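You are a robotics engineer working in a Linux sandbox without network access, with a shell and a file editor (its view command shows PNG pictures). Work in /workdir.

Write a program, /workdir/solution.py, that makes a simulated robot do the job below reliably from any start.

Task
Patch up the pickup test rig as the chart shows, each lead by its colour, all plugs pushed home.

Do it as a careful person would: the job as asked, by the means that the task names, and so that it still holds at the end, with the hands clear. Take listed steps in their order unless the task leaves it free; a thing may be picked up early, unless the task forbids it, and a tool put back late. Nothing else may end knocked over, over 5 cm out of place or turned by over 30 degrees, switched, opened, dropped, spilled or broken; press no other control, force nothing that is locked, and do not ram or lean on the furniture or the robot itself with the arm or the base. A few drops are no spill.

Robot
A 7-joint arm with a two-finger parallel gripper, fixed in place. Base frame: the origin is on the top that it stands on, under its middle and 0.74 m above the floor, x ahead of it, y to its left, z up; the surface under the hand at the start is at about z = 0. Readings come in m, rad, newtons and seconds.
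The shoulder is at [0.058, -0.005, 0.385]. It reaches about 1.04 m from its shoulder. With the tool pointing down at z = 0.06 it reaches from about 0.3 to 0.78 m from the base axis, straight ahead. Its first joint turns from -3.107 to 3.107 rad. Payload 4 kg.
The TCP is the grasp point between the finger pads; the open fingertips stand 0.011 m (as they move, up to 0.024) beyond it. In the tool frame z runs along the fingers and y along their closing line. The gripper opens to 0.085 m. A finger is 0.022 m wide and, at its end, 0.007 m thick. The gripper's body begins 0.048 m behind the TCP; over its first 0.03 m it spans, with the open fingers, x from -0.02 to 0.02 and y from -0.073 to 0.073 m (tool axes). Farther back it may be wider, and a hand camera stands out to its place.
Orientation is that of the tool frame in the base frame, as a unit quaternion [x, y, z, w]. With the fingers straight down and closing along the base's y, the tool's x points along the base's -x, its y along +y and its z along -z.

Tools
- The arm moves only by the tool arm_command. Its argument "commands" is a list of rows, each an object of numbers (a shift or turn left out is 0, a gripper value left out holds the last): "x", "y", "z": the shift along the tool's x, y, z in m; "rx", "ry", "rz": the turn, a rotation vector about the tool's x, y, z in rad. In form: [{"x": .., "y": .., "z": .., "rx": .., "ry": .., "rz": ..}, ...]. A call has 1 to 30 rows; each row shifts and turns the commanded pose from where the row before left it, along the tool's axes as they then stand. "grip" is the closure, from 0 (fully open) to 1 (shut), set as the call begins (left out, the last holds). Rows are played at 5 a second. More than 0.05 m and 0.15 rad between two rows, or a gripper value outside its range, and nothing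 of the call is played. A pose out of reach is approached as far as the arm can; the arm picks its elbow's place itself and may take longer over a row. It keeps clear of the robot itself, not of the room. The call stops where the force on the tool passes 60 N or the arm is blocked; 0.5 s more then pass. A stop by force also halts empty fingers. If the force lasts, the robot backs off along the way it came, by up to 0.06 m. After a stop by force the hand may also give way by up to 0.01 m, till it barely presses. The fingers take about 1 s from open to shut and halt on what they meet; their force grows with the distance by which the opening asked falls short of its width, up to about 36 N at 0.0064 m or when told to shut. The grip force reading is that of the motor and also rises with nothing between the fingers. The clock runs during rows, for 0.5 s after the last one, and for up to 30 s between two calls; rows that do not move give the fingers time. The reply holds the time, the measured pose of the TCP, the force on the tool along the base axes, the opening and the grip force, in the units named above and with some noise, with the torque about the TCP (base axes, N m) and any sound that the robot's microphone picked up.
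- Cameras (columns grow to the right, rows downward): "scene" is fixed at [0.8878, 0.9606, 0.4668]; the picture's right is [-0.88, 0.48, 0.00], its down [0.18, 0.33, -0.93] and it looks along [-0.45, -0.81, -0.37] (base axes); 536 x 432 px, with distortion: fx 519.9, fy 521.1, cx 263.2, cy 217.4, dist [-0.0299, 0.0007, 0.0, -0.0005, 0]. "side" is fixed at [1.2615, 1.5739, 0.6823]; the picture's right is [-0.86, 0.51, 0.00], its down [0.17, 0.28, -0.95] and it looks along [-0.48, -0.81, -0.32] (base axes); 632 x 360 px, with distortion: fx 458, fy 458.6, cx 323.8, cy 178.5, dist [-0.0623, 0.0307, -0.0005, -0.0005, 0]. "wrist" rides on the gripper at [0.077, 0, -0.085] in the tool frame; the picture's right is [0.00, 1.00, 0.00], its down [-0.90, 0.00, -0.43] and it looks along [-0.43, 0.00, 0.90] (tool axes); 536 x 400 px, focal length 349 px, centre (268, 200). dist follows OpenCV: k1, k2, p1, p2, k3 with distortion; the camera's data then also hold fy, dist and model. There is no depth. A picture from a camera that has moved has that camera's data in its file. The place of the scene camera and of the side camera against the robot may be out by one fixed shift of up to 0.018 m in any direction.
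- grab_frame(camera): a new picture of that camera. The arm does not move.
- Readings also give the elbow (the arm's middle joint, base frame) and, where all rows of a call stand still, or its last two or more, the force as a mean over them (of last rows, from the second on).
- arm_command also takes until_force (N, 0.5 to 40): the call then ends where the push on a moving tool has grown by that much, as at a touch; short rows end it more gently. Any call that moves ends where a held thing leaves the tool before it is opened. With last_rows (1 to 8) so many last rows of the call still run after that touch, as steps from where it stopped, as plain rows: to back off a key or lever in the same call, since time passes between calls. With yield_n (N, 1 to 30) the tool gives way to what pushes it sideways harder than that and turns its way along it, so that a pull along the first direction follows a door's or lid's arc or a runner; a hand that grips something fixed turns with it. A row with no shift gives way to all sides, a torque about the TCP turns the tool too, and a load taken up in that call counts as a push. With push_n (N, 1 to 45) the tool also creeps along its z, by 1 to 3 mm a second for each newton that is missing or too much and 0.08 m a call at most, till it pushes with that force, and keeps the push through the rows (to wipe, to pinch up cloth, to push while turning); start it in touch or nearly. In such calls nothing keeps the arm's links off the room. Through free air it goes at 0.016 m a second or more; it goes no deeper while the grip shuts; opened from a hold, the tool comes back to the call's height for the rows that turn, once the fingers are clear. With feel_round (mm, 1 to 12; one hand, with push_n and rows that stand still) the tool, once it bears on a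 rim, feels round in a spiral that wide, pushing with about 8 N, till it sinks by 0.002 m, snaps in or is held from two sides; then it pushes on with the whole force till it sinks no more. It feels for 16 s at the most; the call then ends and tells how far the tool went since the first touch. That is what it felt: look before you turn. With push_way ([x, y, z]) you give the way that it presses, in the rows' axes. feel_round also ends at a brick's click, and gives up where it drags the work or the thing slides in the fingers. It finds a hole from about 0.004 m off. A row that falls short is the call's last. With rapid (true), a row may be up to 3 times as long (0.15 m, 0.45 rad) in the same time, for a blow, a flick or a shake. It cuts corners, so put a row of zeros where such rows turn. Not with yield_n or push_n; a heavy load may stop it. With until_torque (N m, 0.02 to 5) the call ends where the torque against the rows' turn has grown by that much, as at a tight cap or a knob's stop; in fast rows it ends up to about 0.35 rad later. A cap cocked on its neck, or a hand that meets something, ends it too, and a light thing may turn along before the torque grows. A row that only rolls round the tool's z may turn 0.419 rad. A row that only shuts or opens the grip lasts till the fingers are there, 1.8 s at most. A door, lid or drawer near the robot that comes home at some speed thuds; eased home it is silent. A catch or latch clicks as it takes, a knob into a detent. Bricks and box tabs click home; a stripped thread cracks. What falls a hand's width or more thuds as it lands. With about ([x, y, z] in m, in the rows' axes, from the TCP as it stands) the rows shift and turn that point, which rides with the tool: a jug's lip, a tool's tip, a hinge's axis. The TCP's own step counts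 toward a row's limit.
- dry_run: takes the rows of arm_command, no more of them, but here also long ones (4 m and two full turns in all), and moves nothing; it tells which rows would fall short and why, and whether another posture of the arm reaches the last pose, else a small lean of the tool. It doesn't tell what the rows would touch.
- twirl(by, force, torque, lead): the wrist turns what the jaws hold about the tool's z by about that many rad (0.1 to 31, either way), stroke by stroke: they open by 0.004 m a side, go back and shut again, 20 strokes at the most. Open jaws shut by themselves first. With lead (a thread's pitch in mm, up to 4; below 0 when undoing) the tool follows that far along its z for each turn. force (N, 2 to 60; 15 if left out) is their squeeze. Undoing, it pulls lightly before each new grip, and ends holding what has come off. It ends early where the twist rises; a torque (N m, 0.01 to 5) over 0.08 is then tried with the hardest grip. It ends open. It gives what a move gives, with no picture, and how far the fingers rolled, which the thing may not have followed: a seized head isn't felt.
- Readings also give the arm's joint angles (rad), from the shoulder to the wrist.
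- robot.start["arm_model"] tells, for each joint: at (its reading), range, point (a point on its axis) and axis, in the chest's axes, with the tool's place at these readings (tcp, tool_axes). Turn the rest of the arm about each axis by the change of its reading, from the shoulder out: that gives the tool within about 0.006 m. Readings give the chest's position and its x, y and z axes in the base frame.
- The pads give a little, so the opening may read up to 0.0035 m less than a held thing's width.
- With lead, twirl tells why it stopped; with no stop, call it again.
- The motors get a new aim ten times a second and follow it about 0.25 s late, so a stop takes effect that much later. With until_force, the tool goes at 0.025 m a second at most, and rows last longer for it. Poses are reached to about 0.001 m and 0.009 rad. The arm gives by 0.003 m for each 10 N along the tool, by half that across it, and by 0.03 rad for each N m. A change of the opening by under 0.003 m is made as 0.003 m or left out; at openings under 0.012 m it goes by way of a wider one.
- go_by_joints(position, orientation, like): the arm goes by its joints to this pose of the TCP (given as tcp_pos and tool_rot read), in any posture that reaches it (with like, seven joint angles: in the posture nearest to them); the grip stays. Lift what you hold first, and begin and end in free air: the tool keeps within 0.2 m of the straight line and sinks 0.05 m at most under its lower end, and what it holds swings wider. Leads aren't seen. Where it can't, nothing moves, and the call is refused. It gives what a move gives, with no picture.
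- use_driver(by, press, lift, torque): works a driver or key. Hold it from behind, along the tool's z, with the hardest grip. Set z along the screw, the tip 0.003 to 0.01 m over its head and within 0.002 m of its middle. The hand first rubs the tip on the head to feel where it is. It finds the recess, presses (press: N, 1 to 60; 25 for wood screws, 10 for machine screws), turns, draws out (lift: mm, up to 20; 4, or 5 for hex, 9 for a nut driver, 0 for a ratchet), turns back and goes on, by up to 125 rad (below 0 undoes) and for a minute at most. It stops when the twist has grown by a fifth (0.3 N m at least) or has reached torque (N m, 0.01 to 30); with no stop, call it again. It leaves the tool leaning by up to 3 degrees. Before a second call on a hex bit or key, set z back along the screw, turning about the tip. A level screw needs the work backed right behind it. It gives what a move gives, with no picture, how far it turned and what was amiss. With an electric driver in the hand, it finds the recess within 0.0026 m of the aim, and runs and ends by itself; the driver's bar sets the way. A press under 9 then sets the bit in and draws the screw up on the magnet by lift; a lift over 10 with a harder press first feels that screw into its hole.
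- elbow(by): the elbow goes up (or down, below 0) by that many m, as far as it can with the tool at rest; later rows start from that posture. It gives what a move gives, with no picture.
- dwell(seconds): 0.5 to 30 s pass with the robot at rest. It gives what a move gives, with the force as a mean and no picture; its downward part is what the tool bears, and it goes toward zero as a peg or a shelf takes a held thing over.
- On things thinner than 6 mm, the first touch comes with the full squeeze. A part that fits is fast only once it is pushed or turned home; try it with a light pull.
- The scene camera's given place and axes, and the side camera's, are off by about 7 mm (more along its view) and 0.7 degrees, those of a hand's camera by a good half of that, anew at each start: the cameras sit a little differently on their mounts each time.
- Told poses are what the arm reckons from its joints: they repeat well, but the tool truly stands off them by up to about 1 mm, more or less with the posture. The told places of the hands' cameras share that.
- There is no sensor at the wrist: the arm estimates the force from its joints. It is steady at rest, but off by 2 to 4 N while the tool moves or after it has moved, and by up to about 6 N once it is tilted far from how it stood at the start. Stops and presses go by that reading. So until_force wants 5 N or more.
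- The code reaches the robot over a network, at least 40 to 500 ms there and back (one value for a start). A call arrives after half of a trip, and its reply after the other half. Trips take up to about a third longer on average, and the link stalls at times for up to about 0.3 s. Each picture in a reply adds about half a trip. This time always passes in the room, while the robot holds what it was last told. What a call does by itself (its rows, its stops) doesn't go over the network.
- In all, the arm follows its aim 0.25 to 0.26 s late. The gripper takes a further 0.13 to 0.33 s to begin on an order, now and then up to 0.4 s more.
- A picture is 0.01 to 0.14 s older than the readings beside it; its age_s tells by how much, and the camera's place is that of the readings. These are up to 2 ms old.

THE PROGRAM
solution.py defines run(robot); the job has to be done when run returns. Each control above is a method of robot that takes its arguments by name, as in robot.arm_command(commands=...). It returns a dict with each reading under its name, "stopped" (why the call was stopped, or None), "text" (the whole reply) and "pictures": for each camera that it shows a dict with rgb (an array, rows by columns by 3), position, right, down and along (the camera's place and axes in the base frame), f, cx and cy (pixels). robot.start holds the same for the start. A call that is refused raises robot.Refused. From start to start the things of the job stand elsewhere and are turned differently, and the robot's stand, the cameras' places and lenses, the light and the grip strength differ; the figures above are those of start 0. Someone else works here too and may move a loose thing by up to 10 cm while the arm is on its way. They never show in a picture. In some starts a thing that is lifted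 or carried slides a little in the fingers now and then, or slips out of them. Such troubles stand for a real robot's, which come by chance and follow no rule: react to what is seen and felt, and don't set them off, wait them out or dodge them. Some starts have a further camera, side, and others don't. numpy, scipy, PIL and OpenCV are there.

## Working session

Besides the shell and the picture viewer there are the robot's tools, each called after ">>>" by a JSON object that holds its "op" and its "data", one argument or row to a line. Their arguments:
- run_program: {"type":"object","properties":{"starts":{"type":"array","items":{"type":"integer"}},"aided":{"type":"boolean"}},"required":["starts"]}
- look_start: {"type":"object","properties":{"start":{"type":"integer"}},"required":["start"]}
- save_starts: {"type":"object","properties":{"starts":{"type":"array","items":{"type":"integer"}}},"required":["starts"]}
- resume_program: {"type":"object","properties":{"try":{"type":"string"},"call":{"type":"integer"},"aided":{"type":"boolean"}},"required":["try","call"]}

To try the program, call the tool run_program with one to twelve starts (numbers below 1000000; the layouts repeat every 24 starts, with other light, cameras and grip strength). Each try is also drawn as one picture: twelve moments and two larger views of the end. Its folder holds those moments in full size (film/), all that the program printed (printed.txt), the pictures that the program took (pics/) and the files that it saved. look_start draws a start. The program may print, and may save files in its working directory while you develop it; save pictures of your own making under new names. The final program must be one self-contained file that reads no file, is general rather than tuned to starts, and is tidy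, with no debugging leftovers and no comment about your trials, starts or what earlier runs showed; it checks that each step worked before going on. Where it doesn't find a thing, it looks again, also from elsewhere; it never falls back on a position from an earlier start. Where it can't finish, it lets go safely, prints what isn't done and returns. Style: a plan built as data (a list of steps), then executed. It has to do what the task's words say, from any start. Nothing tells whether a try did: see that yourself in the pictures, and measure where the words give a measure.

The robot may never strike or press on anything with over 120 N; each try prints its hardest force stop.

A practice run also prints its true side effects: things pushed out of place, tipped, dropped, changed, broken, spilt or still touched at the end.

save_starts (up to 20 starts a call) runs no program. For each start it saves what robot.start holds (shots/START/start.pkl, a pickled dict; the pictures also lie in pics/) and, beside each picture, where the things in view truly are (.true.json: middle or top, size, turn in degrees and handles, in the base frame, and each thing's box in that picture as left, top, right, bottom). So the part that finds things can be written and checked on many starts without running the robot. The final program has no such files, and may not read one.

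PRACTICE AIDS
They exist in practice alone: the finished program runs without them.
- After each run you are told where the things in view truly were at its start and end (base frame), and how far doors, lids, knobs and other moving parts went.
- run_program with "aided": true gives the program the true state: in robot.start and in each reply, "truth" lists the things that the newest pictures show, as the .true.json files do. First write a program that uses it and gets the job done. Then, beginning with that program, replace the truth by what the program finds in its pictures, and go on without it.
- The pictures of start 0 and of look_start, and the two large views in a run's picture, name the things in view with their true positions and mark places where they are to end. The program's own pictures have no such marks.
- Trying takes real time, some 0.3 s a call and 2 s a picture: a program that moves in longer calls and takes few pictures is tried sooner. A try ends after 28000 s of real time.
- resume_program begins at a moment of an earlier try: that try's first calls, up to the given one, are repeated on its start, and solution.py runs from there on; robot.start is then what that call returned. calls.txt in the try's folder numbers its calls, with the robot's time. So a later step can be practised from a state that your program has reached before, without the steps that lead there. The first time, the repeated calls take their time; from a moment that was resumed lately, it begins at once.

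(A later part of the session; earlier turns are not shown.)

```bash
cd /workdir && cat off.py && cat src/dev.py && cat lg.sh brief.sh build.sh && ls && ls -d tries/* 2>/dev/null | tail -15
```

```text
import glob,pickle,cv2,numpy as np,os,re
np.set_printoptions(precision=4,suppress=True,linewidth=200)
import sol as S
from mont import mont
def rundir(tag): return sorted(glob.glob(f'/workdir/runs/{tag}'))[-1]
def datas(run):
    pk=sorted(glob.glob(run+'/p[0-9][0-9][0-9]*.pkl'),key=lambda s:int(re.findall(r'p(\d+)\.pkl',s)[0]))
    im=[x for x in sorted(glob.glob(run+'/pics/*_wrist.png'),key=lambda s:int(os.path.basename(s).split('_')[0])) if not os.path.basename(x).startswith('000_')]
    out={}
    for a,b in zip(pk,im):
        d=pickle.load(open(a,'rb')); d['file']=b; d['by']=d.get('by') or ['-']; out[int(re.findall(r'p(\d+)\.pkl',a)[0])]=d
    return out
def pic(d,mount=None,hide=True,wood=None):
    d=dict(d); d['rgb']=cv2.imread(d['file'])[...,::-1].copy()
    p=S.Picture(d,d['mount'] if mount is None else mount,wood if wood is not None else d.get('wood'))
    if hide: p.hide_fingers(d['width'])
    return p
def rig_of(d):
    r=S.Rig(*d['rig'][:3]); r.filled=d['rig'][3]; return r
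BGR={'white':(255,255,255),'red':(0,0,255),'yellow':(0,255,255),'blue':(255,120,0),'green':(0,255,0),'purple':(255,0,200)}
def draw(p,plugs,scale=1):
    im=cv2.resize(p.rgb[...,::-1],None,fx=scale,fy=scale,interpolation=cv2.INTER_CUBIC)
    for g in plugs:
        side=np.cross(g.way,S.UP); side/=np.linalg.norm(side)
        q=np.array([g.tip,g.tip-0.014*g.way+0.009*side,g.tip-0.05*g.way+0.009*side,g.tip-0.05*g.way-0.009*side,g.tip-0.014*g.way-0.009*side])
        px=((p.project(q)+0.5)*scale-0.5)
        cv2.polylines(im,[(px*16).astype(np.int32)],True,BGR[g.colour],1,cv2.LINE_AA,4)

    return im
def tablemap(t):
    pal=np.array([(40,40,40),(120,160,190),(0,0,0)]+[BGR[c] for c in S.HUES],np.uint8)
    im=pal[t.cells].transpose(1,0,2).copy()
    for g in t.plugs:
        f=lambda x:tuple(((t.rig.local(x)[:2]-t.corner)/t.CELL).astype(int))
        cv2.arrowedLine(im,f(g.tip-0.05*g.way),f(g.tip+0.01*g.way),(0,0,128),1,tipLength=0.2)
    return im
def crops(run,keys=None,out='tmp/m.png',box=(195,345,228,308),scale=2,cols=10,by=('take','insert')):
    D=datas(rundir(run)); ims=[];lb=[]
    for k,d in D.items():
        if (keys is None and d['by'] and d['by'][0] in by) or (keys is not None and k in keys):
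            ims.append(cv2.imread(d['file'])[box[0]:box[1],box[2]:box[3]]); lb.append(f"{k}{d['by'][0][0]}")
    mont(ims,out,cols,scale,lb); return lb
class Fake:
    class Refused(Exception): pass
    def __init__(s,start): s.start=start; s.J=S.Joints(start); s.calls=[]
    def reply(s,q,w=0.026):
        (p,),(ax,),_=s.J.forward(np.array([q],float))
        return {'joint angles':list(q),'tcp_pos':p.tolist(),'tool_rot':S.Rotation.from_matrix(ax).as_quat().tolist(),'gripper_width':w,'stopped':None}
    def go_by_joints(s,position,like,orientation): s.calls.append(like); s.last=s.reply(like); return s.last
    def arm_command(s,**k): return s.last
def job_at(tag,call,first=0):
    run=rundir(tag); D=datas(run); f=Fake(pickle.load(open('/workdir/shots/1/start.pkl','rb'))); j=S.Job(f)
    ks=[k for k in D if k<=call]; last=D[ks[-1]]; j.rig=rig_of(last); j.mount=last['mount']; j.table=S.Table(j.rig)
    j.wiring={'white':[0,2],'red':[1,4],'yellow':[3,8],'blue':[5,9],'green':[6,10],'purple':[7,11]}
    for k in ks:
        d=D[k]
        if k>=first and d['by'][0] in('scan','close_in','put_down','measure_rig'):
            j.rig.filled=d['rig'][3]; j.table.update(pic(d,mount=j.mount))
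        if d['by'][0]=='take': j.table.forget(d['held'][0])
    j.rig.filled=dict(last['rig'][3])
    for l in open(run+'/log.txt'):
        m=re.search(r'#(\d+) t=.*w=(\S+) q=(\[.*?\])',l)
        if m and int(m.group(1))<=call: q=eval(m.group(3)); w=float(m.group(2))
    f.last=j.arm.reply=f.reply(q,w); j.arm.aim=j.arm.pose(); j.arm.opening=w
    return j
def gfmt(j,x): return "G(%s at %s yaw %.2f tilt %.2f lean %s op %.3f hold %.2f cost %.2f)" % (x.plug.colour, j.rig.local(x.plug.middle).round(3), S.wrap(S.bearing(x.plug.way) - j.rig.yaw), np.arctan2(x.way[2], abs(x.way[0])), np.round(x.pose[4:], 2), x.opening, x.hold, x.cost) + ("" if x.direct else " INDIRECT") + (" CORD" if x.plug.radius < 0.004 else "") if x else 'None'


# ================================================================ development aids
import pickle, time as _time, os as _os, traceback as _tb, sys as _sys
_log = open("log.txt", "w"); _T0 = _time.time(); _N = [0]; _J = [None]; _D = [0]
np.set_printoptions(precision=4, suppress=True, linewidth=200)
def log(*a): print(*a, file=_log, flush=True)
def _loc(p):
    j = _J[0]
    return np.round(j.rig.local(p) if j.rig is not None else p, 4).tolist()
class Spy:
    def __init__(s, r): s.r = r; s.start = r.start; s.Refused = r.Refused; s.n = 0
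    def __getattr__(s, name):
        def f(**k):
            s.n += 1
            if _J[0].arm.reply.get("t", 0) > 2200: log("TIME CAP"); raise SystemExit
            try: r = getattr(s.r, name)(**k)
            except s.r.Refused as e:
                log("    #%d REFUSED" % s.n, name, str(e)[:300], np.round(k.get("position", []), 3), np.round(k.get("like", []), 2)); raise
            if name == "grab_frame" and k["camera"] != "wrist": pass
            elif name == "grab_frame":
                d = dict(r["pictures"][k["camera"]]); d.pop("rgb"); j = _J[0]
                d["width"] = j.arm.width(); d["mount"] = j.mount; d["truth"] = r.get("truth"); d["wood"] = j.wood
                d["rig"] = None if j.rig is None else (j.rig.origin[0], j.rig.origin[1], j.rig.yaw, dict(j.rig.filled))
                d["held"] = None if j.held is None else (j.held.plug.colour, j.held.tip.copy(), j.held.way.copy())
                fr = _sys._getframe(); names = []
                while fr: names.append(fr.f_code.co_name); fr = fr.f_back
                d["by"] = [n for n in names if hasattr(Job, n) and n not in ("picture", "view", "frame")][:2]
                pickle.dump(d, open("p%03d.pkl" % s.n, "wb")); log("    #%d picture" % s.n, d["by"])
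            elif name == "dry_run":
                if r.get("would fall short"): log("    #%d dry:" % s.n, r["would fall short"][:200])
            else:
                log("    #%d t=%.0f n=%d adz=%s F=%s w=%.4f q=%s %s %s" % (s.n, r["t"], len(k.get("commands", [])), _loc(r["tcp_pos"]), r["contact_force"], r["gripper_width"], np.round(r["joint angles"], 1).tolist(), (r["stopped"] or "")[:110], r.get("heard", "")))
            return r
        return f
_init = Job.__init__
def _init2(self, robot): _J[0] = self; _init(self, Spy(robot))
Job.__init__ = _init2
def _fmt(x):
    if isinstance(x, Grasp): return "G(%s at %s yaw %.2f tilt %.2f lean %s op %.3f hold %.2f cost %.2f tip %s)" % (x.plug.colour, _loc(x.plug.middle), wrap(bearing(x.plug.way) - _J[0].rig.yaw), np.arctan2(x.way[2], abs(x.way[0])), np.round(x.pose[4:], 2), x.opening, x.hold, x.cost, np.round(x.tip, 4)) + ("" if x.direct else " INDIRECT") + (" CORD" if x.plug.radius < 0.004 else "")
    if isinstance(x, np.ndarray): return str(np.round(x, 4).tolist()) if x.size < 8 else "arr"
    if isinstance(x, dict) and len(x) and not isinstance(next(iter(x)), str): return " ".join("%s:%s" % (k, _fmt(v)) for k, v in x.items())
    if isinstance(x, (tuple, list)): return "(" + ", ".join(map(_fmt, x[:6])) + ")"
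    if isinstance(x, (float, np.floating)): return "%.4f" % x
    if isinstance(x, (Picture, Rig, Table)) or callable(x) or hasattr(x, "gi_frame"): return "_"
    return str(x)[:140]
def _wrap(owner, name, enter=True):
    f = getattr(owner, name, None) if owner else globals().get(name)
    if f is None: return
    def g(*a, **k):
        args = _fmt(a[1:] if owner else a)
        if enter: log(" " * _D[0] + ">", name, args)
        _D[0] += 1
        try: r = f(*a, **k)
        except Trouble as t: _D[0] -= 1; log(" " * _D[0] + "!", name, t); raise
        except Exception: log(_tb.format_exc()); raise
        _D[0] -= 1
        if r is not None or not enter: log(" " * _D[0] + "=", name, "" if enter else args, _fmt(r))
        return r
    setattr(owner, name, g) if owner else globals().__setitem__(name, g)
for _n in "locate_rig measure_rig read_chart survey plug_in close_in search take drag_out hang lay_towards_socket swing_to_socket insert push_home let_go recover unplug take_at_socket put_down lower look_round inspect check_seats retire".split(): _wrap(Job, _n)
for _n in "pin_at touch_down seat_in lay".split(): _wrap(Job, _n, False)
for _n in "find_rig fit_socket_row chart_middle read_chart order_of_leads".split(): _wrap(None, _n, False)
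_corr = Grasp.correct
def _corr2(self, picture):
    t, w = self.tip.copy(), self.way.copy(); _corr(self, picture)
    log(" " * _D[0] + "= correct d=%s tip=%s tilt %.3f -> %.3f" % (np.round((self.tip - t) * 1e3, 1), np.round(self.tip * 1e3, 1), np.arctan2(w[2], -w[0]), np.arctan2(self.way[2], -self.way[0])))
Grasp.correct = _corr2
_cal = calibrate
def calibrate(s, rig):
    r = _cal(s, rig); log("  = calibrate", ["%d:%d-%d" % (len(x[1]), min(x[1], default=-1), max(x[1], default=-1)) for x in s], np.round(r[0] * 1e3, 1), "%.2f" % r[1], rig.origin[:2], "%.4f" % rig.yaw); return r
_run = run
def run(robot):
    _run(robot); log("END real %.0f" % (_time.time() - _T0))
#!/bin/bash
# lg.sh run [from-call to-call] : compact log
f=$(ls -d /workdir/runs/$1 | tail -1)/log.txt
if [ -z "$2" ]; then grep -v -E '^ +#[0-9]+ (t=|picture)' $f | grep -v difficulty | cut -c1-${W:-190}; 
else awk -v a=$2 -v b=$3 '{ if (match($0,/#[0-9]+/)) n=substr($0,RSTART+1,RLENGTH-1)+0; if (n>=a && n<=b) print }' $f | sed 's/: the push on the tool grew by as much as was asked.*/ TOUCH/; s/stopped in row/stop/' | cut -c1-${W:-190}; fi
#!/bin/bash
# only the unusual lines of the logs
for r in "$@"; do for d in /workdir/runs/$r; do echo "== $(basename $d) $(grep -o ' t=[0-9]*' $d/log.txt | tail -1) $(tail -1 $d/log.txt | cut -c1-40)"; python3 /workdir/brief.py $d/log.txt; done; done
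#!/bin/bash
cd /workdir; cat src/p1.py src/p2.py src/p3.py src/p4.py > solution.py
cp solution.py sol.py
for f in "$@"; do cat src/$f.py >> solution.py; done
python3 -m py_compile solution.py
__pycache__
base.py
brief.py
brief.sh
build.sh
e1.py
ends.py
geo.py
lg.sh
mkres.py
mont.py
off.py
pics
rigc.py
rigs.pkl
runs
shots
show.py
sol.py
sol_old.py
sol_v4.py
solution.py
src
src_v2
src_v3
src_v4
src_v5
src_v6
start0
sub.py
t1.py
t10.py
t11.py
t12.py
t13.py
t14.py
t15.py
t16.py
t17.py
t18.py
t19.py
t2.py
t20.py
t21.py
t22.py
t23.py
t24.py
t25.py
t26.py
t27.py
t28.py
t29.py
t3.py
t30.py
t31.py
t32.py
t33.py
t34.py
t35.py
t36.py
t37.py
t38.py
t4.py
t5.py
t6.py
t7.py
t8.py
t9.py
takes.py
tmp
v1.py
```

```bash
cd /workdir && ls runs | tail -14; ./brief.sh '025*147' | head -60
```

```text
024_start134
024_start137
025_start147
025_start148
025_start149
025_start151
025_start154
025_start156
025_start157
025_start158
025_start159
025_start162
025_start163
025_start167
== 025_start147  t=1486 END real 2261
  #130 (red, 1): = close_in  G(red at [0.1821, 0.2897, 0.0055] yaw 1.61 tilt -0.17 lean [-0.12  0.12] op 0.026 hold 0.74 cost 1.76 tip [0.0276 0.     0.0156]) INDIRECT
  #134 (red, 1): > put_down ()
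  #157 (red, 1): = correct d=[0.1 0.8 2.7] tip=[-33.9   0.8  21.3] tilt -0.002 -> 0.069
  #257 (green, 1): = close_in  G(green at [-0.3252, -0.0412, 0.0055] yaw -1.16 tilt -0.17 lean [ 0.16 -0.06] op 0.026 hold 0.60 cost 1.43 tip [-0.0365  0.      0.014 ])
  #308 (purple, 1): = close_in  G(purple at [0.3219, -0.0855, 0.0055] yaw 1.69 tilt 0.35 lean [ 0.28 -0.22] op 0.026 hold 0.39 cost 2.11 tip [-0.0291  0.      0.0328])
  #316 (purple, 1): ! plug_in there is no place to lay the lead
  #316 (purple, 1): > put_down ()
  #319 (purple, 1): #319 REFUSED go_by_joints it found no way there; nothing moved [0.183 0.008 0.44 ] [-1.49  0.66 -2.45  2.02  0.32  1.73 -2.45]
  #320 (purple, 1): #320 REFUSED go_by_joints it found no way there; nothing moved [0.216 0.031 0.38 ] [-1.41  0.55 -2.2   2.14  0.37  1.46 -2.35]
  #321 (purple, 1): #321 REFUSED go_by_joints it found no way there; nothing moved [0.216 0.031 0.407] [-1.41  0.57 -2.25  2.06  0.36  1.56 -2.37]
  #322 (purple, 1): #322 REFUSED go_by_joints it found no way there; nothing moved [0.221 0.027 0.38 ] [-1.44  0.54 -2.18  2.13  0.37  1.46 -2.3 ]
  #323 (purple, 1): #323 REFUSED go_by_joints it found no way there; nothing moved [0.221 0.027 0.407] [-1.44  0.56 -2.24  2.05  0.36  1.56 -2.33]
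  #324 (purple, 1): #324 REFUSED go_by_joints it found no way there; nothing moved [0.221 0.027 0.44 ] [-1.43  0.56 -2.29  1.96  0.34  1.67 -2.34]
  #325 (purple, 1): #325 REFUSED go_by_joints it found no way there; nothing moved [0.207 0.013 0.44 ] [-1.49  0.6  -2.35  1.99  0.34  1.7  -2.35]
  #326 (purple, 1): #326 REFUSED go_by_joints it found no way there; nothing moved [0.202 0.036 0.407] [-1.36  0.6  -2.31  2.08  0.35  1.58 -2.47]
  #327 (purple, 1): #327 REFUSED go_by_joints it found no way there; nothing moved [0.231 0.027 0.38 ] [-1.45  0.51 -2.14  2.11  0.37  1.44 -2.25]
  #328 (purple, 1): #328 REFUSED go_by_joints it found no way there; nothing moved [0.231 0.027 0.407] [-1.45  0.53 -2.2   2.04  0.36  1.54 -2.27]
  #329 (purple, 1): #329 REFUSED go_by_joints it found no way there; nothing moved [0.221 0.017 0.407] [-1.48  0.56 -2.24  2.06  0.36  1.56 -2.29]
  #330 (purple, 1): #330 REFUSED go_by_joints it found no way there; nothing moved [0.221 0.017 0.44 ] [-1.48  0.57 -2.29  1.96  0.35  1.67 -2.3 ]
  #331 (purple, 1): #331 REFUSED go_by_joints it found no way there; nothing moved [ 0.204 -0.154  0.34 ] [-2.4   0.14 -1.67  2.11  0.13  1.19 -1.57]
  #333 (purple, 1): #333 REFUSED go_by_joints it found no way there; nothing moved [ 0.204 -0.154  0.34 ] [-2.4   0.14 -1.67  2.11  0.13  1.19 -1.57]
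  #432 (purple, 1): ! plug_in the arm was stopped: the arm was blocked (upper arm on something outside); the commanded pose is now the measured one
  #440 (purple, 1): = close_in  G(purple at [0.5708, -0.0772, 0.003] yaw 2.59 tilt -0.00 lean [ 0. -0.] op 0.026 hold 0.60 cost 1.60 tip [0.028 0.    0.021]) INDIRECT CORD
  #442 (purple, 1): stopped in row 13: the arm was blocked (upper arm on something outside); the commanded pose is now the measure
  #442 (purple, 1): ! plug_in the arm was stopped: stopped in row 13: the arm was blocked (upper arm on something outside); the commanded pose is now the measured one
  #451 (purple, 1): ! plug_in the arm was stopped: the arm was blocked (upper arm on something outside); the commanded pose is now the measured one
  #455 (purple, 2): ! plug_in the arm was stopped: the arm was blocked (upper arm on something outside); the commanded pose is now the measured one
  #458 (purple, 2): ! plug_in the arm was stopped: the arm was blocked (upper arm on something outside); the commanded pose is now the measured one
  #461 (purple, 2): ! plug_in the arm was stopped: the arm was blocked (upper arm on something outside); the commanded pose is now the measured one
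  #464 (purple, 2): ! plug_in the arm was stopped: the arm was blocked (upper arm on something outside); the commanded pose is now the measured one
  #489 (purple, 1): ! plug_in the arm was stopped: the arm was blocked (upper arm on something outside); the commanded pose is now the measured one
  #493 (purple, 1): ! plug_in the arm was stopped: the arm was blocked (upper arm on something outside); the commanded pose is now the measured one
  #497 (purple, 1): ! plug_in the arm was stopped: the arm was blocked (upper arm on something outside); the commanded pose is now the measured one
  #501 (purple, 1): ! plug_in the arm was stopped: the arm was blocked (upper arm on something outside); the commanded pose is now the measured one
  #505 (purple, 2): ! plug_in the arm was stopped: the arm was blocked (upper arm on something outside); the commanded pose is now the measured one
  #509 (purple, 2): ! plug_in the arm was stopped: the arm was blocked (upper arm on something outside); the commanded pose is now the measured one
  #513 (purple, 2): ! plug_in the arm was stopped: the arm was blocked (upper arm on something outside); the commanded pose is now the measured one
  #517 (purple, 2): ! plug_in the arm was stopped: the arm was blocked (upper arm on something outside); the commanded pose is now the measured one
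  #518 inspect (): ! inspect no clear way leads there
  #543 (purple, 1): ! plug_in the arm was stopped: the arm was blocked (upper arm on something outside); the commanded pose is now the measured one
  #547 (purple, 1): ! plug_in the arm was stopped: the arm was blocked (upper arm on something outside); the commanded pose is now the measured one
  #548 (purple, 1): stopped in row 1: the arm was blocked (upper arm on something outside); the commanded pose is now the measured
  #550 (purple, 1): ! plug_in the arm was stopped: the arm was blocked (upper arm on something outside); the commanded pose is now the measured one
  #551 (purple, 1): ! plug_in the lead has been tried too often
  #552 (purple, 2): ! plug_in the lead has been tried too often
  #553 (purple, 2): ! plug_in the lead has been tried too often
  #554 (purple, 2): ! plug_in the lead has been tried too often
  #555 (purple, 2): ! plug_in the lead has been tried too often
  #556 inspect (): ! inspect no clear way leads there
  #557 inspect (): ! inspect no clear way leads there
  #558 inspect (): ! inspect no clear way leads there
  #559 inspect (): ! inspect no clear way leads there
  #560 retire (): ! retire no clear way leads there
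  #561 retire (): ! retire no clear way leads there
  #562 retire (): ! retire no clear way leads there
  #563 retire (): ! retire no clear way leads there
```

```bash
cd /workdir && W=210 ./lg.sh '025*147' 296 445 | cut -c1-200 | grep -v REFUSED | head -150
```

```text
    #296 t=704 n=2 adz=[0.1603, 0.0397, 0.0614] F=[1.9, -1.7, 1.3] w=0.0109 q=[0.4, 0.8, 0.1, 2.4, 0.1, 0.1, 1.9]  
    #297 t=708 n=19 adz=[0.1609, 0.0234, 0.0608] F=[2.6, 0.7, 0.9] w=0.0109 q=[0.4, 0.8, 0.1, 2.4, 0.1, 0.1, 1.9] stop 16: the force on the tool changed by as much as was asked; the commanded pose now
  = pin_at (10) [-0.0002, -0.0105, -0.0002]
 > push_home (10)
    #298 t=712 n=19 adz=[0.1606, 0.0131, 0.0609] F=[1.4, 0.9, 1.3] w=0.0109 q=[0.3, 0.8, 0.1, 2.4, 0.1, 0.1, 1.9] stop 17: the force on the tool changed by as much as was asked; the commanded pose now
  > let_go ()
    #299 t=713 n=1 adz=[0.1605, 0.0132, 0.0608] F=[3.0, 0.0, -1.6] w=0.0109 q=[0.3, 0.8, 0.1, 2.4, 0.1, 0.1, 1.9]  
    #300 t=714 n=1 adz=[0.1607, 0.0133, 0.0618] F=[2.4, -1.2, 1.7] w=0.0196 q=[0.4, 0.8, 0.1, 2.4, 0.1, 0.1, 1.9]  
    #301 t=716 n=6 adz=[0.155, 0.0134, 0.1211] F=[1.3, 0.1, 1.0] w=0.0196 q=[0.3, 0.6, 0.0, 2.3, 0.1, 0.3, 1.9]  
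    #302 picture ['push_home', 'plug_in']
  = seat_in (_, 10) -0.0002
> plug_in (purple, 1)
 > close_in (purple)
    #303 t=723 n=1 adz=[0.155, 0.0134, 0.1208] F=[1.4, 0.0, 1.1] w=0.0255 q=[0.3, 0.6, 0.0, 2.3, 0.1, 0.3, 1.9]  
    #304 t=725 n=0 adz=[0.1544, 0.0135, 0.2605] F=[1.3, -1.5, 1.7] w=0.0255 q=[0.3, 0.2, -0.0, 2.2, 0.1, 0.8, 2.0]  
    #305 t=730 n=0 adz=[0.2548, -0.0378, 0.2598] F=[3.0, -1.4, 0.6] w=0.0255 q=[-0.1, 0.0, 0.2, 2.4, -0.2, 0.7, 0.5]  
    #306 t=736 n=0 adz=[0.3545, -0.0894, 0.2598] F=[3.1, -1.3, 1.8] w=0.0255 q=[-1.1, 0.2, -0.0, 2.3, -0.4, 0.8, -0.9]  
    #307 t=739 n=0 adz=[0.3545, -0.0895, 0.0829] F=[1.9, -2.4, 1.1] w=0.0255 q=[-1.4, 0.8, -0.4, 2.5, 0.0, 0.0, -1.2]  
    #308 picture ['close_in', 'plug_in']
 = close_in  G(purple at [0.3219, -0.0855, 0.0055] yaw 1.69 tilt 0.35 lean [ 0.28 -0.22] op 0.026 hold 0.39 cost 2.11 tip [-0.0291  0.      0.0328])
 > take (G(purple at [0.3219, -0.0855, 0.0055] yaw 1.69 tilt 0.35 lean [ 0.28 -0.22] op 0.026 hold 0.39 cost 2.11 tip [-0.0291  0.      0.0328]))
    #309 t=746 n=5 adz=[0.3378, -0.0874, 0.0387] F=[2.4, -3.3, 2.4] w=0.0255 q=[-1.3, 1.0, -0.4, 2.5, 0.0, -0.1, -1.2]  
    #310 t=749 n=13 adz=[0.3331, -0.0871, 0.0263] F=[1.7, -2.3, 1.4] w=0.0255 q=[-1.3, 1.0, -0.4, 2.5, 0.0, -0.2, -1.2] stop 12: the force on the tool changed by as much as was asked; the commanded po
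  = touch_down ([0.2709, -0.1261, 0.0263, -5.3778, 0.2753, -0.2161]) 0.0001
    #311 t=751 n=1 adz=[0.3332, -0.0873, 0.0267] F=[1.8, -2.6, 2.5] w=0.0109 q=[-1.3, 1.0, -0.4, 2.5, 0.0, -0.2, -1.2]  
    #312 t=753 n=6 adz=[0.3532, -0.0895, 0.0821] F=[0.8, -1.9, 0.8] w=0.0109 q=[-1.4, 0.8, -0.4, 2.5, -0.0, 0.0, -1.2]  
    #313 picture ['take', 'plug_in']
  = correct d=[ 0.1  0.8 -0.7] tip=[-29.3   0.8  32.2] tilt 0.351 -> 0.328
 > hang ()
    #314 t=756 n=0 adz=[0.3664, -0.0845, 0.241] F=[1.2, -1.7, 0.3] w=0.0109 q=[-0.9, 0.1, -0.0, 2.4, -0.3, 0.7, -1.1]  
    #315 t=759 n=0 adz=[0.3792, -0.0991, 0.3399] F=[1.3, -1.7, 1.4] w=0.0109 q=[-1.4, -0.1, -0.4, 2.2, -0.3, 1.0, -1.1]  
    #316 t=761 n=0 adz=[0.3797, -0.0799, 0.3998] F=[2.1, -1.5, -1.2] w=0.0109 q=[-2.0, -0.3, -0.9, 2.0, -0.3, 1.3, -1.0]  
 > lay_towards_socket ()
  = lay (_) None
 ! lay_towards_socket there is no place to lay the lead
! plug_in there is no place to lay the lead
> recover ()
 > put_down ()
  > hang ()
    #317 t=766 n=0 adz=[0.3796, -0.0799, 0.3996] F=[2.3, -1.2, -1.3] w=0.0109 q=[-2.0, -0.3, -0.9, 2.0, -0.3, 1.3, -1.1]  
  = lay (_) None
    #318 t=771 n=0 adz=[0.3796, -0.0803, 0.44] F=[0.9, -2.1, 0.4] w=0.0109 q=[-2.0, -0.3, -0.8, 1.9, -0.2, 1.5, -1.0]  
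 ! put_down no clear way leads there
 > lower ()
    #332 t=794 n=0 adz=[0.3901, -0.0702, 0.3902] F=[3.1, -1.3, 1.9] w=0.0109 q=[-2.1, -0.3, -1.0, 2.0, -0.2, 1.3, -1.1]  
    #334 t=796 n=0 adz=[0.3998, -0.0601, 0.44] F=[2.3, -3.6, 2.0] w=0.0109 q=[-2.1, -0.2, -0.9, 1.9, -0.1, 1.6, -1.1]  
    #335 t=798 n=0 adz=[0.4098, -0.0637, 0.3845] F=[0.7, -0.9, 1.7] w=0.0109 q=[-1.5, -0.1, -0.5, 2.0, -0.1, 1.3, -1.2]  
    #336 t=801 n=0 adz=[0.4002, -0.0599, 0.3063] F=[2.0, -1.5, 0.6] w=0.0109 q=[-1.0, 0.0, -0.1, 2.2, 0.0, 1.1, -1.4]  
    #337 t=804 n=0 adz=[0.4001, -0.0597, 0.173] F=[1.2, -1.6, 2.3] w=0.0109 q=[-0.8, 0.4, -0.0, 2.4, 0.0, 0.5, -1.4]  
    #338 t=806 n=0 adz=[0.3997, -0.0601, 0.0403] F=[1.7, -2.8, 2.1] w=0.0109 q=[-0.8, 0.9, -0.0, 2.5, -0.0, -0.1, -1.4]  
  > let_go ()
    #339 t=807 n=1 adz=[0.3996, -0.0602, 0.0401] F=[1.9, -2.8, 2.2] w=0.0109 q=[-0.8, 0.9, -0.0, 2.5, -0.0, -0.1, -1.4]  
    #340 t=808 n=1 adz=[0.3997, -0.0602, 0.04] F=[1.8, -2.8, 2.2] w=0.0196 q=[-0.8, 0.9, -0.0, 2.5, -0.0, -0.1, -1.4]  
    #341 t=810 n=6 adz=[0.3998, -0.0689, 0.1002] F=[2.1, -2.6, 1.9] w=0.0196 q=[-0.8, 0.6, 0.0, 2.5, -0.0, 0.2, -1.4]  
> plug_in (purple, 1)
 > close_in (purple)
  > search (purple)
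    #342 t=813 n=0 adz=[0.4068, -0.0559, 0.1576] F=[2.0, -1.4, 0.8] w=0.0196 q=[-0.8, 0.4, 0.0, 2.5, -0.0, 0.4, -1.8]  
    #343 t=815 n=0 adz=[0.4133, -0.0436, 0.2163] F=[1.0, -0.9, 0.4] w=0.0196 q=[-0.9, 0.2, 0.0, 2.5, -0.0, 0.6, -2.2]  
    #344 t=817 n=0 adz=[0.4153, -0.0433, 0.2583] F=[2.5, -1.4, 2.1] w=0.0196 q=[-1.3, -0.0, -0.3, 2.5, -0.1, 0.7, -2.2]  
    #345 t=820 n=0 adz=[0.4208, -0.031, 0.2747] F=[1.2, -1.5, 4.3] w=0.0196 q=[-2.2, -0.2, -1.0, 2.4, -0.2, 0.8, -2.2]  
    #346 picture ['scan', 'search']
  = search  True
    #347 t=828 n=1 adz=[0.4208, -0.0308, 0.2746] F=[2.3, -1.2, 3.5] w=0.0255 q=[-2.2, -0.2, -1.0, 2.4, -0.2, 0.8, -2.3]  
    #348 t=831 n=0 adz=[0.402, -0.0743, 0.218] F=[-0.7, -2.0, 2.0] w=0.0255 q=[-1.5, 0.2, -0.5, 2.4, -0.1, 0.5, -1.8]  
    #349 t=833 n=0 adz=[0.4008, -0.0614, 0.1095] F=[2.1, -1.4, 2.3] w=0.0255 q=[-0.8, 0.6, 0.0, 2.5, -0.0, 0.2, -1.4]  
    #350 t=834 n=0 adz=[0.4013, -0.0613, 0.0851] F=[2.8, -0.7, 1.3] w=0.0255 q=[-0.8, 0.7, 0.0, 2.5, -0.0, 0.1, -1.4]  
    #351 picture ['close_in', 'plug_in']
    #352 t=843 n=0 adz=[0.4012, -0.0621, 0.1438] F=[1.0, -2.4, 1.4] w=0.0255 q=[-0.8, 0.5, 0.0, 2.4, 0.0, 0.4, -1.5]  
    #353 t=844 n=0 adz=[0.4014, -0.0616, 0.2024] F=[1.5, -3.3, 1.3] w=0.0255 q=[-1.0, 0.3, -0.2, 2.4, 0.1, 0.6, -1.6]  
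    #354 t=846 n=0 adz=[0.401, -0.0617, 0.2604] F=[2.0, -2.0, 2.1] w=0.0255 q=[-0.8, 0.1, 0.0, 2.3, 0.0, 0.9, -1.5]  
    #355 t=858 n=0 adz=[0.4705, -0.0886, 0.2597] F=[1.9, -3.2, 2.8] w=0.0255 q=[-1.6, 0.2, -0.5, 2.2, 0.1, 0.8, 2.6]  
    #356 t=860 n=0 adz=[0.4711, -0.0884, 0.2008] F=[1.0, -1.1, 1.4] w=0.0255 q=[-1.5, 0.3, -0.4, 2.3, 0.2, 0.6, 2.5]  
    #357 t=862 n=0 adz=[0.4714, -0.0891, 0.1426] F=[0.0, -1.3, 4.3] w=0.0255 q=[-1.3, 0.5, -0.2, 2.4, 0.2, 0.3, 2.5]  
    #358 t=863 n=0 adz=[0.4708, -0.0883, 0.0847] F=[2.9, -1.4, 2.0] w=0.0255 q=[-1.2, 0.7, -0.1, 2.4, 0.3, 0.1, 2.4]  
    #359 picture ['close_in', 'plug_in']
    #360 t=869 n=0 adz=[0.4706, -0.0888, 0.1435] F=[2.8, -0.9, 1.8] w=0.0255 q=[-1.3, 0.5, -0.2, 2.4, 0.2, 0.3, 2.5]  
    #361 t=870 n=0 adz=[0.4709, -0.0888, 0.2016] F=[2.5, -1.4, 1.0] w=0.0255 q=[-1.5, 0.3, -0.4, 2.3, 0.2, 0.6, 2.5]  
    #362 t=872 n=0 adz=[0.4713, -0.0879, 0.2598] F=[1.8, -1.9, 0.7] w=0.0255 q=[-1.6, 0.2, -0.5, 2.2, 0.1, 0.8, 2.6]  
    #363 t=885 n=0 adz=[0.399, -0.064, 0.2596] F=[0.2, -1.5, 2.7] w=0.0255 q=[-0.8, 0.1, 0.0, 2.3, 0.0, 0.9, -1.5]  
    #364 t=886 n=0 adz=[0.3982, -0.0631, 0.2014] F=[2.1, -2.6, 3.1] w=0.0255 q=[-0.8, 0.3, 0.0, 2.4, 0.0, 0.6, -1.5]  
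    #365 t=888 n=0 adz=[0.3985, -0.0627, 0.1436] F=[3.5, -2.3, 2.3] w=0.0255 q=[-0.8, 0.5, -0.1, 2.4, 0.1, 0.4, -1.6]  
    #366 t=890 n=0 adz=[0.3983, -0.063, 0.0859] F=[1.7, -1.8, 2.3] w=0.0255 q=[-0.8, 0.7, 0.0, 2.5, -0.0, 0.1, -1.5]  
    #367 picture ['close_in', 'plug_in']
    #368 t=898 n=0 adz=[0.3984, -0.0632, 0.1436] F=[2.5, -2.3, 0.9] w=0.0255 q=[-0.9, 0.5, -0.1, 2.4, 0.1, 0.4, -1.6]  
    #369 t=899 n=0 adz=[0.3983, -0.0633, 0.2017] F=[2.4, -0.7, -0.1] w=0.0255 q=[-0.8, 0.3, -0.0, 2.4, 0.0, 0.6, -1.5]  
    #370 t=901 n=0 adz=[0.3986, -0.0633, 0.2599] F=[0.9, -1.9, 2.7] w=0.0255 q=[-0.8, 0.1, -0.0, 2.3, 0.0, 0.9, -1.5]  
    #371 t=914 n=0 adz=[0.4716, -0.0884, 0.2599] F=[1.4, -1.1, 2.5] w=0.0255 q=[-1.7, 0.2, -0.6, 2.2, 0.1, 0.8, 2.6]  
    #372 t=915 n=0 adz=[0.4716, -0.0887, 0.2008] F=[1.2, -2.7, 0.7] w=0.0255 q=[-1.5, 0.3, -0.4, 2.3, 0.2, 0.6, 2.5]  
    #373 t=917 n=0 adz=[0.4713, -0.0891, 0.143] F=[1.7, -1.3, 1.5] w=0.0255 q=[-1.3, 0.5, -0.2, 2.4, 0.2, 0.3, 2.5]  
    #374 t=918 n=0 adz=[0.472, -0.0891, 0.0846] F=[1.9, -3.5, 3.1] w=0.0255 q=[-1.2, 0.7, -0.1, 2.4, 0.3, 0.1, 2.4]  
    #375 picture ['close_in', 'plug_in']
    #376 t=925 n=0 adz=[0.4719, -0.0893, 0.1429] F=[2.2, -2.1, 1.9] w=0.0255 q=[-1.3, 0.5, -0.2, 2.4, 0.2, 0.3, 2.5]  
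    #377 t=926 n=0 adz=[0.4718, -0.0888, 0.2019] F=[0.7, -1.2, 0.9] w=0.0255 q=[-1.5, 0.3, -0.4, 2.3, 0.2, 0.6, 2.6]  
    #378 t=928 n=0 adz=[0.4716, -0.0888, 0.2601] F=[1.8, -1.5, 0.6] w=0.0255 q=[-1.7, 0.2, -0.6, 2.2, 0.1, 0.8, 2.6]  
    #379 t=940 n=0 adz=[0.3986, -0.0633, 0.2601] F=[1.0, -3.0, 3.5] w=0.0255 q=[-0.8, 0.1, -0.0, 2.3, 0.0, 0.9, -1.5]  
    #380 t=942 n=0 adz=[0.3988, -0.0631, 0.202] F=[1.5, -1.8, 3.5] w=0.0255 q=[-0.8, 0.3, 0.0, 2.4, 0.0, 0.6, -1.5]  
    #381 t=944 n=0 adz=[0.3987, -0.063, 0.1436] F=[0.3, -1.4, 1.5] w=0.0255 q=[-0.9, 0.5, -0.1, 2.4, 0.1, 0.4, -1.6]  
    #382 t=946 n=0 adz=[0.3983, -0.0631, 0.0848] F=[1.5, -1.2, 1.5] w=0.0255 q=[-0.8, 0.7, 0.0, 2.5, -0.1, 0.1, -1.4]  
    #383 picture ['close_in', 'plug_in']
    #384 t=953 n=0 adz=[0.3986, -0.0634, 0.1436] F=[0.7, -0.5, 1.2] w=0.0255 q=[-0.9, 0.5, -0.1, 2.4, 0.1, 0.4, -1.6]  
    #385 t=954 n=0 adz=[0.3982, -0.0636, 0.2017] F=[2.4, -1.5, 0.3] w=0.0255 q=[-0.8, 0.3, 0.0, 2.4, 0.0, 0.6, -1.5]  
    #386 t=956 n=0 adz=[0.3989, -0.063, 0.2599] F=[0.7, -2.2, 1.2] w=0.0255 q=[-0.8, 0.1, 0.0, 2.3, 0.0, 0.9, -1.5]  
    #387 t=969 n=0 adz=[0.4694, -0.0863, 0.2596] F=[1.5, -1.5, 3.6] w=0.0255 q=[-1.6, 0.2, -0.5, 2.2, 0.1, 0.8, 2.6]  
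    #388 t=970 n=0 adz=[0.4687, -0.0856, 0.2009] F=[0.4, -1.1, -0.1] w=0.0255 q=[-1.4, 0.3, -0.4, 2.3, 0.1, 0.6, 2.5]  
    #389 t=972 n=0 adz=[0.4689, -0.0861, 0.1431] F=[1.9, -1.2, 1.6] w=0.0255 q=[-1.3, 0.5, -0.2, 2.4, 0.2, 0.3, 2.5]  
    #390 t=974 n=0 adz=[0.4692, -0.0861, 0.0845] F=[1.6, -1.2, 2.4] w=0.0255 q=[-1.2, 0.7, -0.1, 2.4, 0.3, 0.1, 2.4]  
    #391 picture ['close_in', 'plug_in']
    #392 t=980 n=0 adz=[0.4687, -0.0859, 0.1432] F=[2.0, -1.6, 2.2] w=0.0255 q=[-1.3, 0.5, -0.2, 2.4, 0.2, 0.3, 2.5]  
    #393 t=981 n=0 adz=[0.4689, -0.0864, 0.2015] F=[2.2, -1.6, 1.7] w=0.0255 q=[-1.5, 0.3, -0.4, 2.3, 0.1, 0.6, 2.5]  
    #394 t=983 n=0 adz=[0.4691, -0.087, 0.2599] F=[0.8, -1.3, 1.6] w=0.0255 q=[-1.6, 0.2, -0.5, 2.2, 0.1, 0.8, 2.6]  
    #395 t=996 n=0 adz=[0.3979, -0.0634, 0.2601] F=[2.2, -1.8, 1.8] w=0.0255 q=[-0.8, 0.1, 0.0, 2.3, 0.0, 0.9, -1.5]  
    #396 t=997 n=0 adz=[0.3983, -0.0627, 0.2021] F=[1.9, -2.4, 2.8] w=0.0255 q=[-1.0, 0.3, -0.3, 2.4, 0.2, 0.6, -1.6]  
    #397 t=999 n=0 adz=[0.3981, -0.0633, 0.1432] F=[1.4, -1.0, 2.4] w=0.0255 q=[-0.8, 0.5, 0.0, 2.4, 0.0, 0.4, -1.5]  
    #398 t=1000 n=0 adz=[0.3983, -0.0633, 0.0853] F=[0.1, -1.9, 1.3] w=0.0255 q=[-0.8, 0.7, 0.0, 2.5, -0.0, 0.1, -1.5]  
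    #399 picture ['close_in', 'plug_in']
    #400 t=1008 n=0 adz=[0.3983, -0.0633, 0.144] F=[1.8, -1.5, 1.7] w=0.0255 q=[-0.8, 0.5, 0.0, 2.4, -0.0, 0.4, -1.4]  
    #401 t=1010 n=0 adz=[0.3982, -0.063, 0.2017] F=[1.3, -0.9, 2.8] w=0.0255 q=[-1.0, 0.3, -0.3, 2.4, 0.1, 0.6, -1.6]  
    #402 t=1012 n=0 adz=[0.3983, -0.063, 0.2601] F=[1.2, -1.2, 2.2] w=0.0255 q=[-0.8, 0.1, -0.0, 2.3, 0.0, 0.9, -1.5]  
    #403 t=1025 n=0 adz=[0.4641, -0.0812, 0.2596] F=[2.8, -2.4, 1.6] w=0.0255 q=[-1.6, 0.2, -0.5, 2.3, 0.1, 0.8, 2.6]  
    #404 t=1026 n=0 adz=[0.465, -0.081, 0.2012] F=[2.0, -2.4, 2.3] w=0.0255 q=[-1.5, 0.3, -0.4, 2.4, 0.1, 0.6, 2.5]  
    #405 t=1028 n=0 adz=[0.4642, -0.081, 0.1428] F=[0.5, -1.1, 1.7] w=0.0255 q=[-1.3, 0.5, -0.2, 2.4, 0.2, 0.3, 2.5]  
    #406 t=1030 n=0 adz=[0.4643, -0.0812, 0.0847] F=[1.7, -0.9, 2.8] w=0.0255 q=[-1.2, 0.7, -0.1, 2.4, 0.2, 0.1, 2.5]  
    #407 picture ['close_in', 'plug_in']
    #408 t=1036 n=0 adz=[0.4644, -0.0811, 0.143] F=[0.9, -2.6, 3.5] w=0.0255 q=[-1.3, 0.5, -0.2, 2.4, 0.2, 0.3, 2.5]  
    #409 t=1037 n=0 adz=[0.4643, -0.0812, 0.2015] F=[1.0, -1.9, 1.9] w=0.0255 q=[-1.4, 0.3, -0.4, 2.4, 0.1, 0.6, 2.5]  
    #410 t=1039 n=0 adz=[0.4646, -0.0812, 0.26] F=[2.5, -2.1, 1.7] w=0.0255 q=[-1.6, 0.2, -0.5, 2.3, 0.1, 0.8, 2.6]  
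    #411 t=1051 n=0 adz=[0.3978, -0.0631, 0.26] F=[2.7, -2.2, 1.7] w=0.0255 q=[-0.8, 0.1, -0.0, 2.3, 0.0, 0.9, -1.5]  
    #412 t=1053 n=0 adz=[0.3974, -0.0635, 0.2019] F=[1.4, -1.8, 4.1] w=0.0255 q=[-1.0, 0.3, -0.3, 2.4, 0.2, 0.6, -1.7]  
    #413 t=1055 n=0 adz=[0.3978, -0.0627, 0.1432] F=[1.7, -1.6, 2.8] w=0.0255 q=[-0.9, 0.5, -0.2, 2.4, 0.3, 0.4, -1.7]  
    #414 t=1057 n=0 adz=[0.3976, -0.0628, 0.0852] F=[1.6, -1.2, 2.8] w=0.0255 q=[-0.8, 0.7, 0.0, 2.5, -0.1, 0.1, -1.4]  
    #415 picture ['close_in', 'plug_in']
 > drag_out (purple)
    #416 t=1066 n=1 adz=[0.3975, -0.063, 0.0854] F=[1.6, -1.2, 2.8] w=0.0000 q=[-0.8, 0.7, 0.0, 2.5, -0.1, 0.1, -1.4]  
    #417 t=1067 n=0 adz=[0.3973, -0.0634, 0.1104] F=[0.7, -1.6, 1.2] w=0.0000 q=[-0.8, 0.6, 0.1, 2.5, -0.1, 0.2, -1.4]  
    #418 t=1071 n=0 adz=[0.463, -0.1077, 0.11] F=[2.2, -0.2, 2.3] w=0.0000 q=[-1.0, 0.6, 0.1, 2.4, -0.7, 0.1, -2.5]  
    #419 t=1073 n=0 adz=[0.4628, -0.1079, 0.084] F=[2.9, -1.8, 2.6] w=0.0000 q=[-1.0, 0.7, 0.0, 2.4, -0.7, -0.0, -2.4]  
    #420 t=1074 n=5 adz=[0.4627, -0.1074, 0.0382] F=[1.8, -1.8, 2.4] w=0.0000 q=[-1.2, 0.9, -0.1, 2.4, -0.6, -0.2, -2.5]  
    #421 t=1078 n=13 adz=[0.4635, -0.1086, 0.0241] F=[1.3, -1.4, 3.5] w=0.0000 q=[-1.2, 0.9, -0.2, 2.4, -0.6, -0.3, -2.5] stop 13: the force on the tool changed by as much as was asked; the commanded 
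  = touch_down ([0.1934, -0.2326, 0.024, -7.3304, 0.0, 0.0]) 0.0001
    #422 t=1084 n=28 adz=[0.569, -0.0798, 0.024] F=[3.6, -1.1, 2.9] w=0.0000 q=[-1.5, 0.9, -0.1, 2.4, -0.4, -0.1, -2.3]  
    #423 t=1086 n=7 adz=[0.568, -0.0798, 0.0843] F=[1.8, -2.4, 2.2] w=0.0000 q=[-1.4, 0.7, 0.0, 2.4, -0.4, 0.1, -2.3]  
 > close_in (purple)
  > search (purple)
    #424 t=1088 n=0 adz=[0.5698, -0.0801, 0.11] F=[1.4, -2.1, 1.2] w=0.0000 q=[-1.4, 0.6, 0.1, 2.4, -0.3, 0.2, -2.5]  
    #425 t=1091 n=0 adz=[0.5688, -0.0851, 0.2562] F=[1.8, -2.3, 1.0] w=0.0000 q=[-0.8, 0.5, 0.8, 2.0, -0.3, 1.1, -2.6]  
    #426 picture ['scan', 'search']
  = search  True
    #427 t=1096 n=1 adz=[0.5686, -0.085, 0.256] F=[1.7, -2.2, 0.8] w=0.0259 q=[-0.8, 0.5, 0.8, 2.0, -0.3, 1.1, -2.6]  
    #428 t=1099 n=0 adz=[0.542, -0.0528, 0.2224] F=[1.3, -1.9, 1.9] w=0.0259 q=[-1.5, 0.4, -0.1, 2.2, -0.0, 0.9, -1.8]  
```

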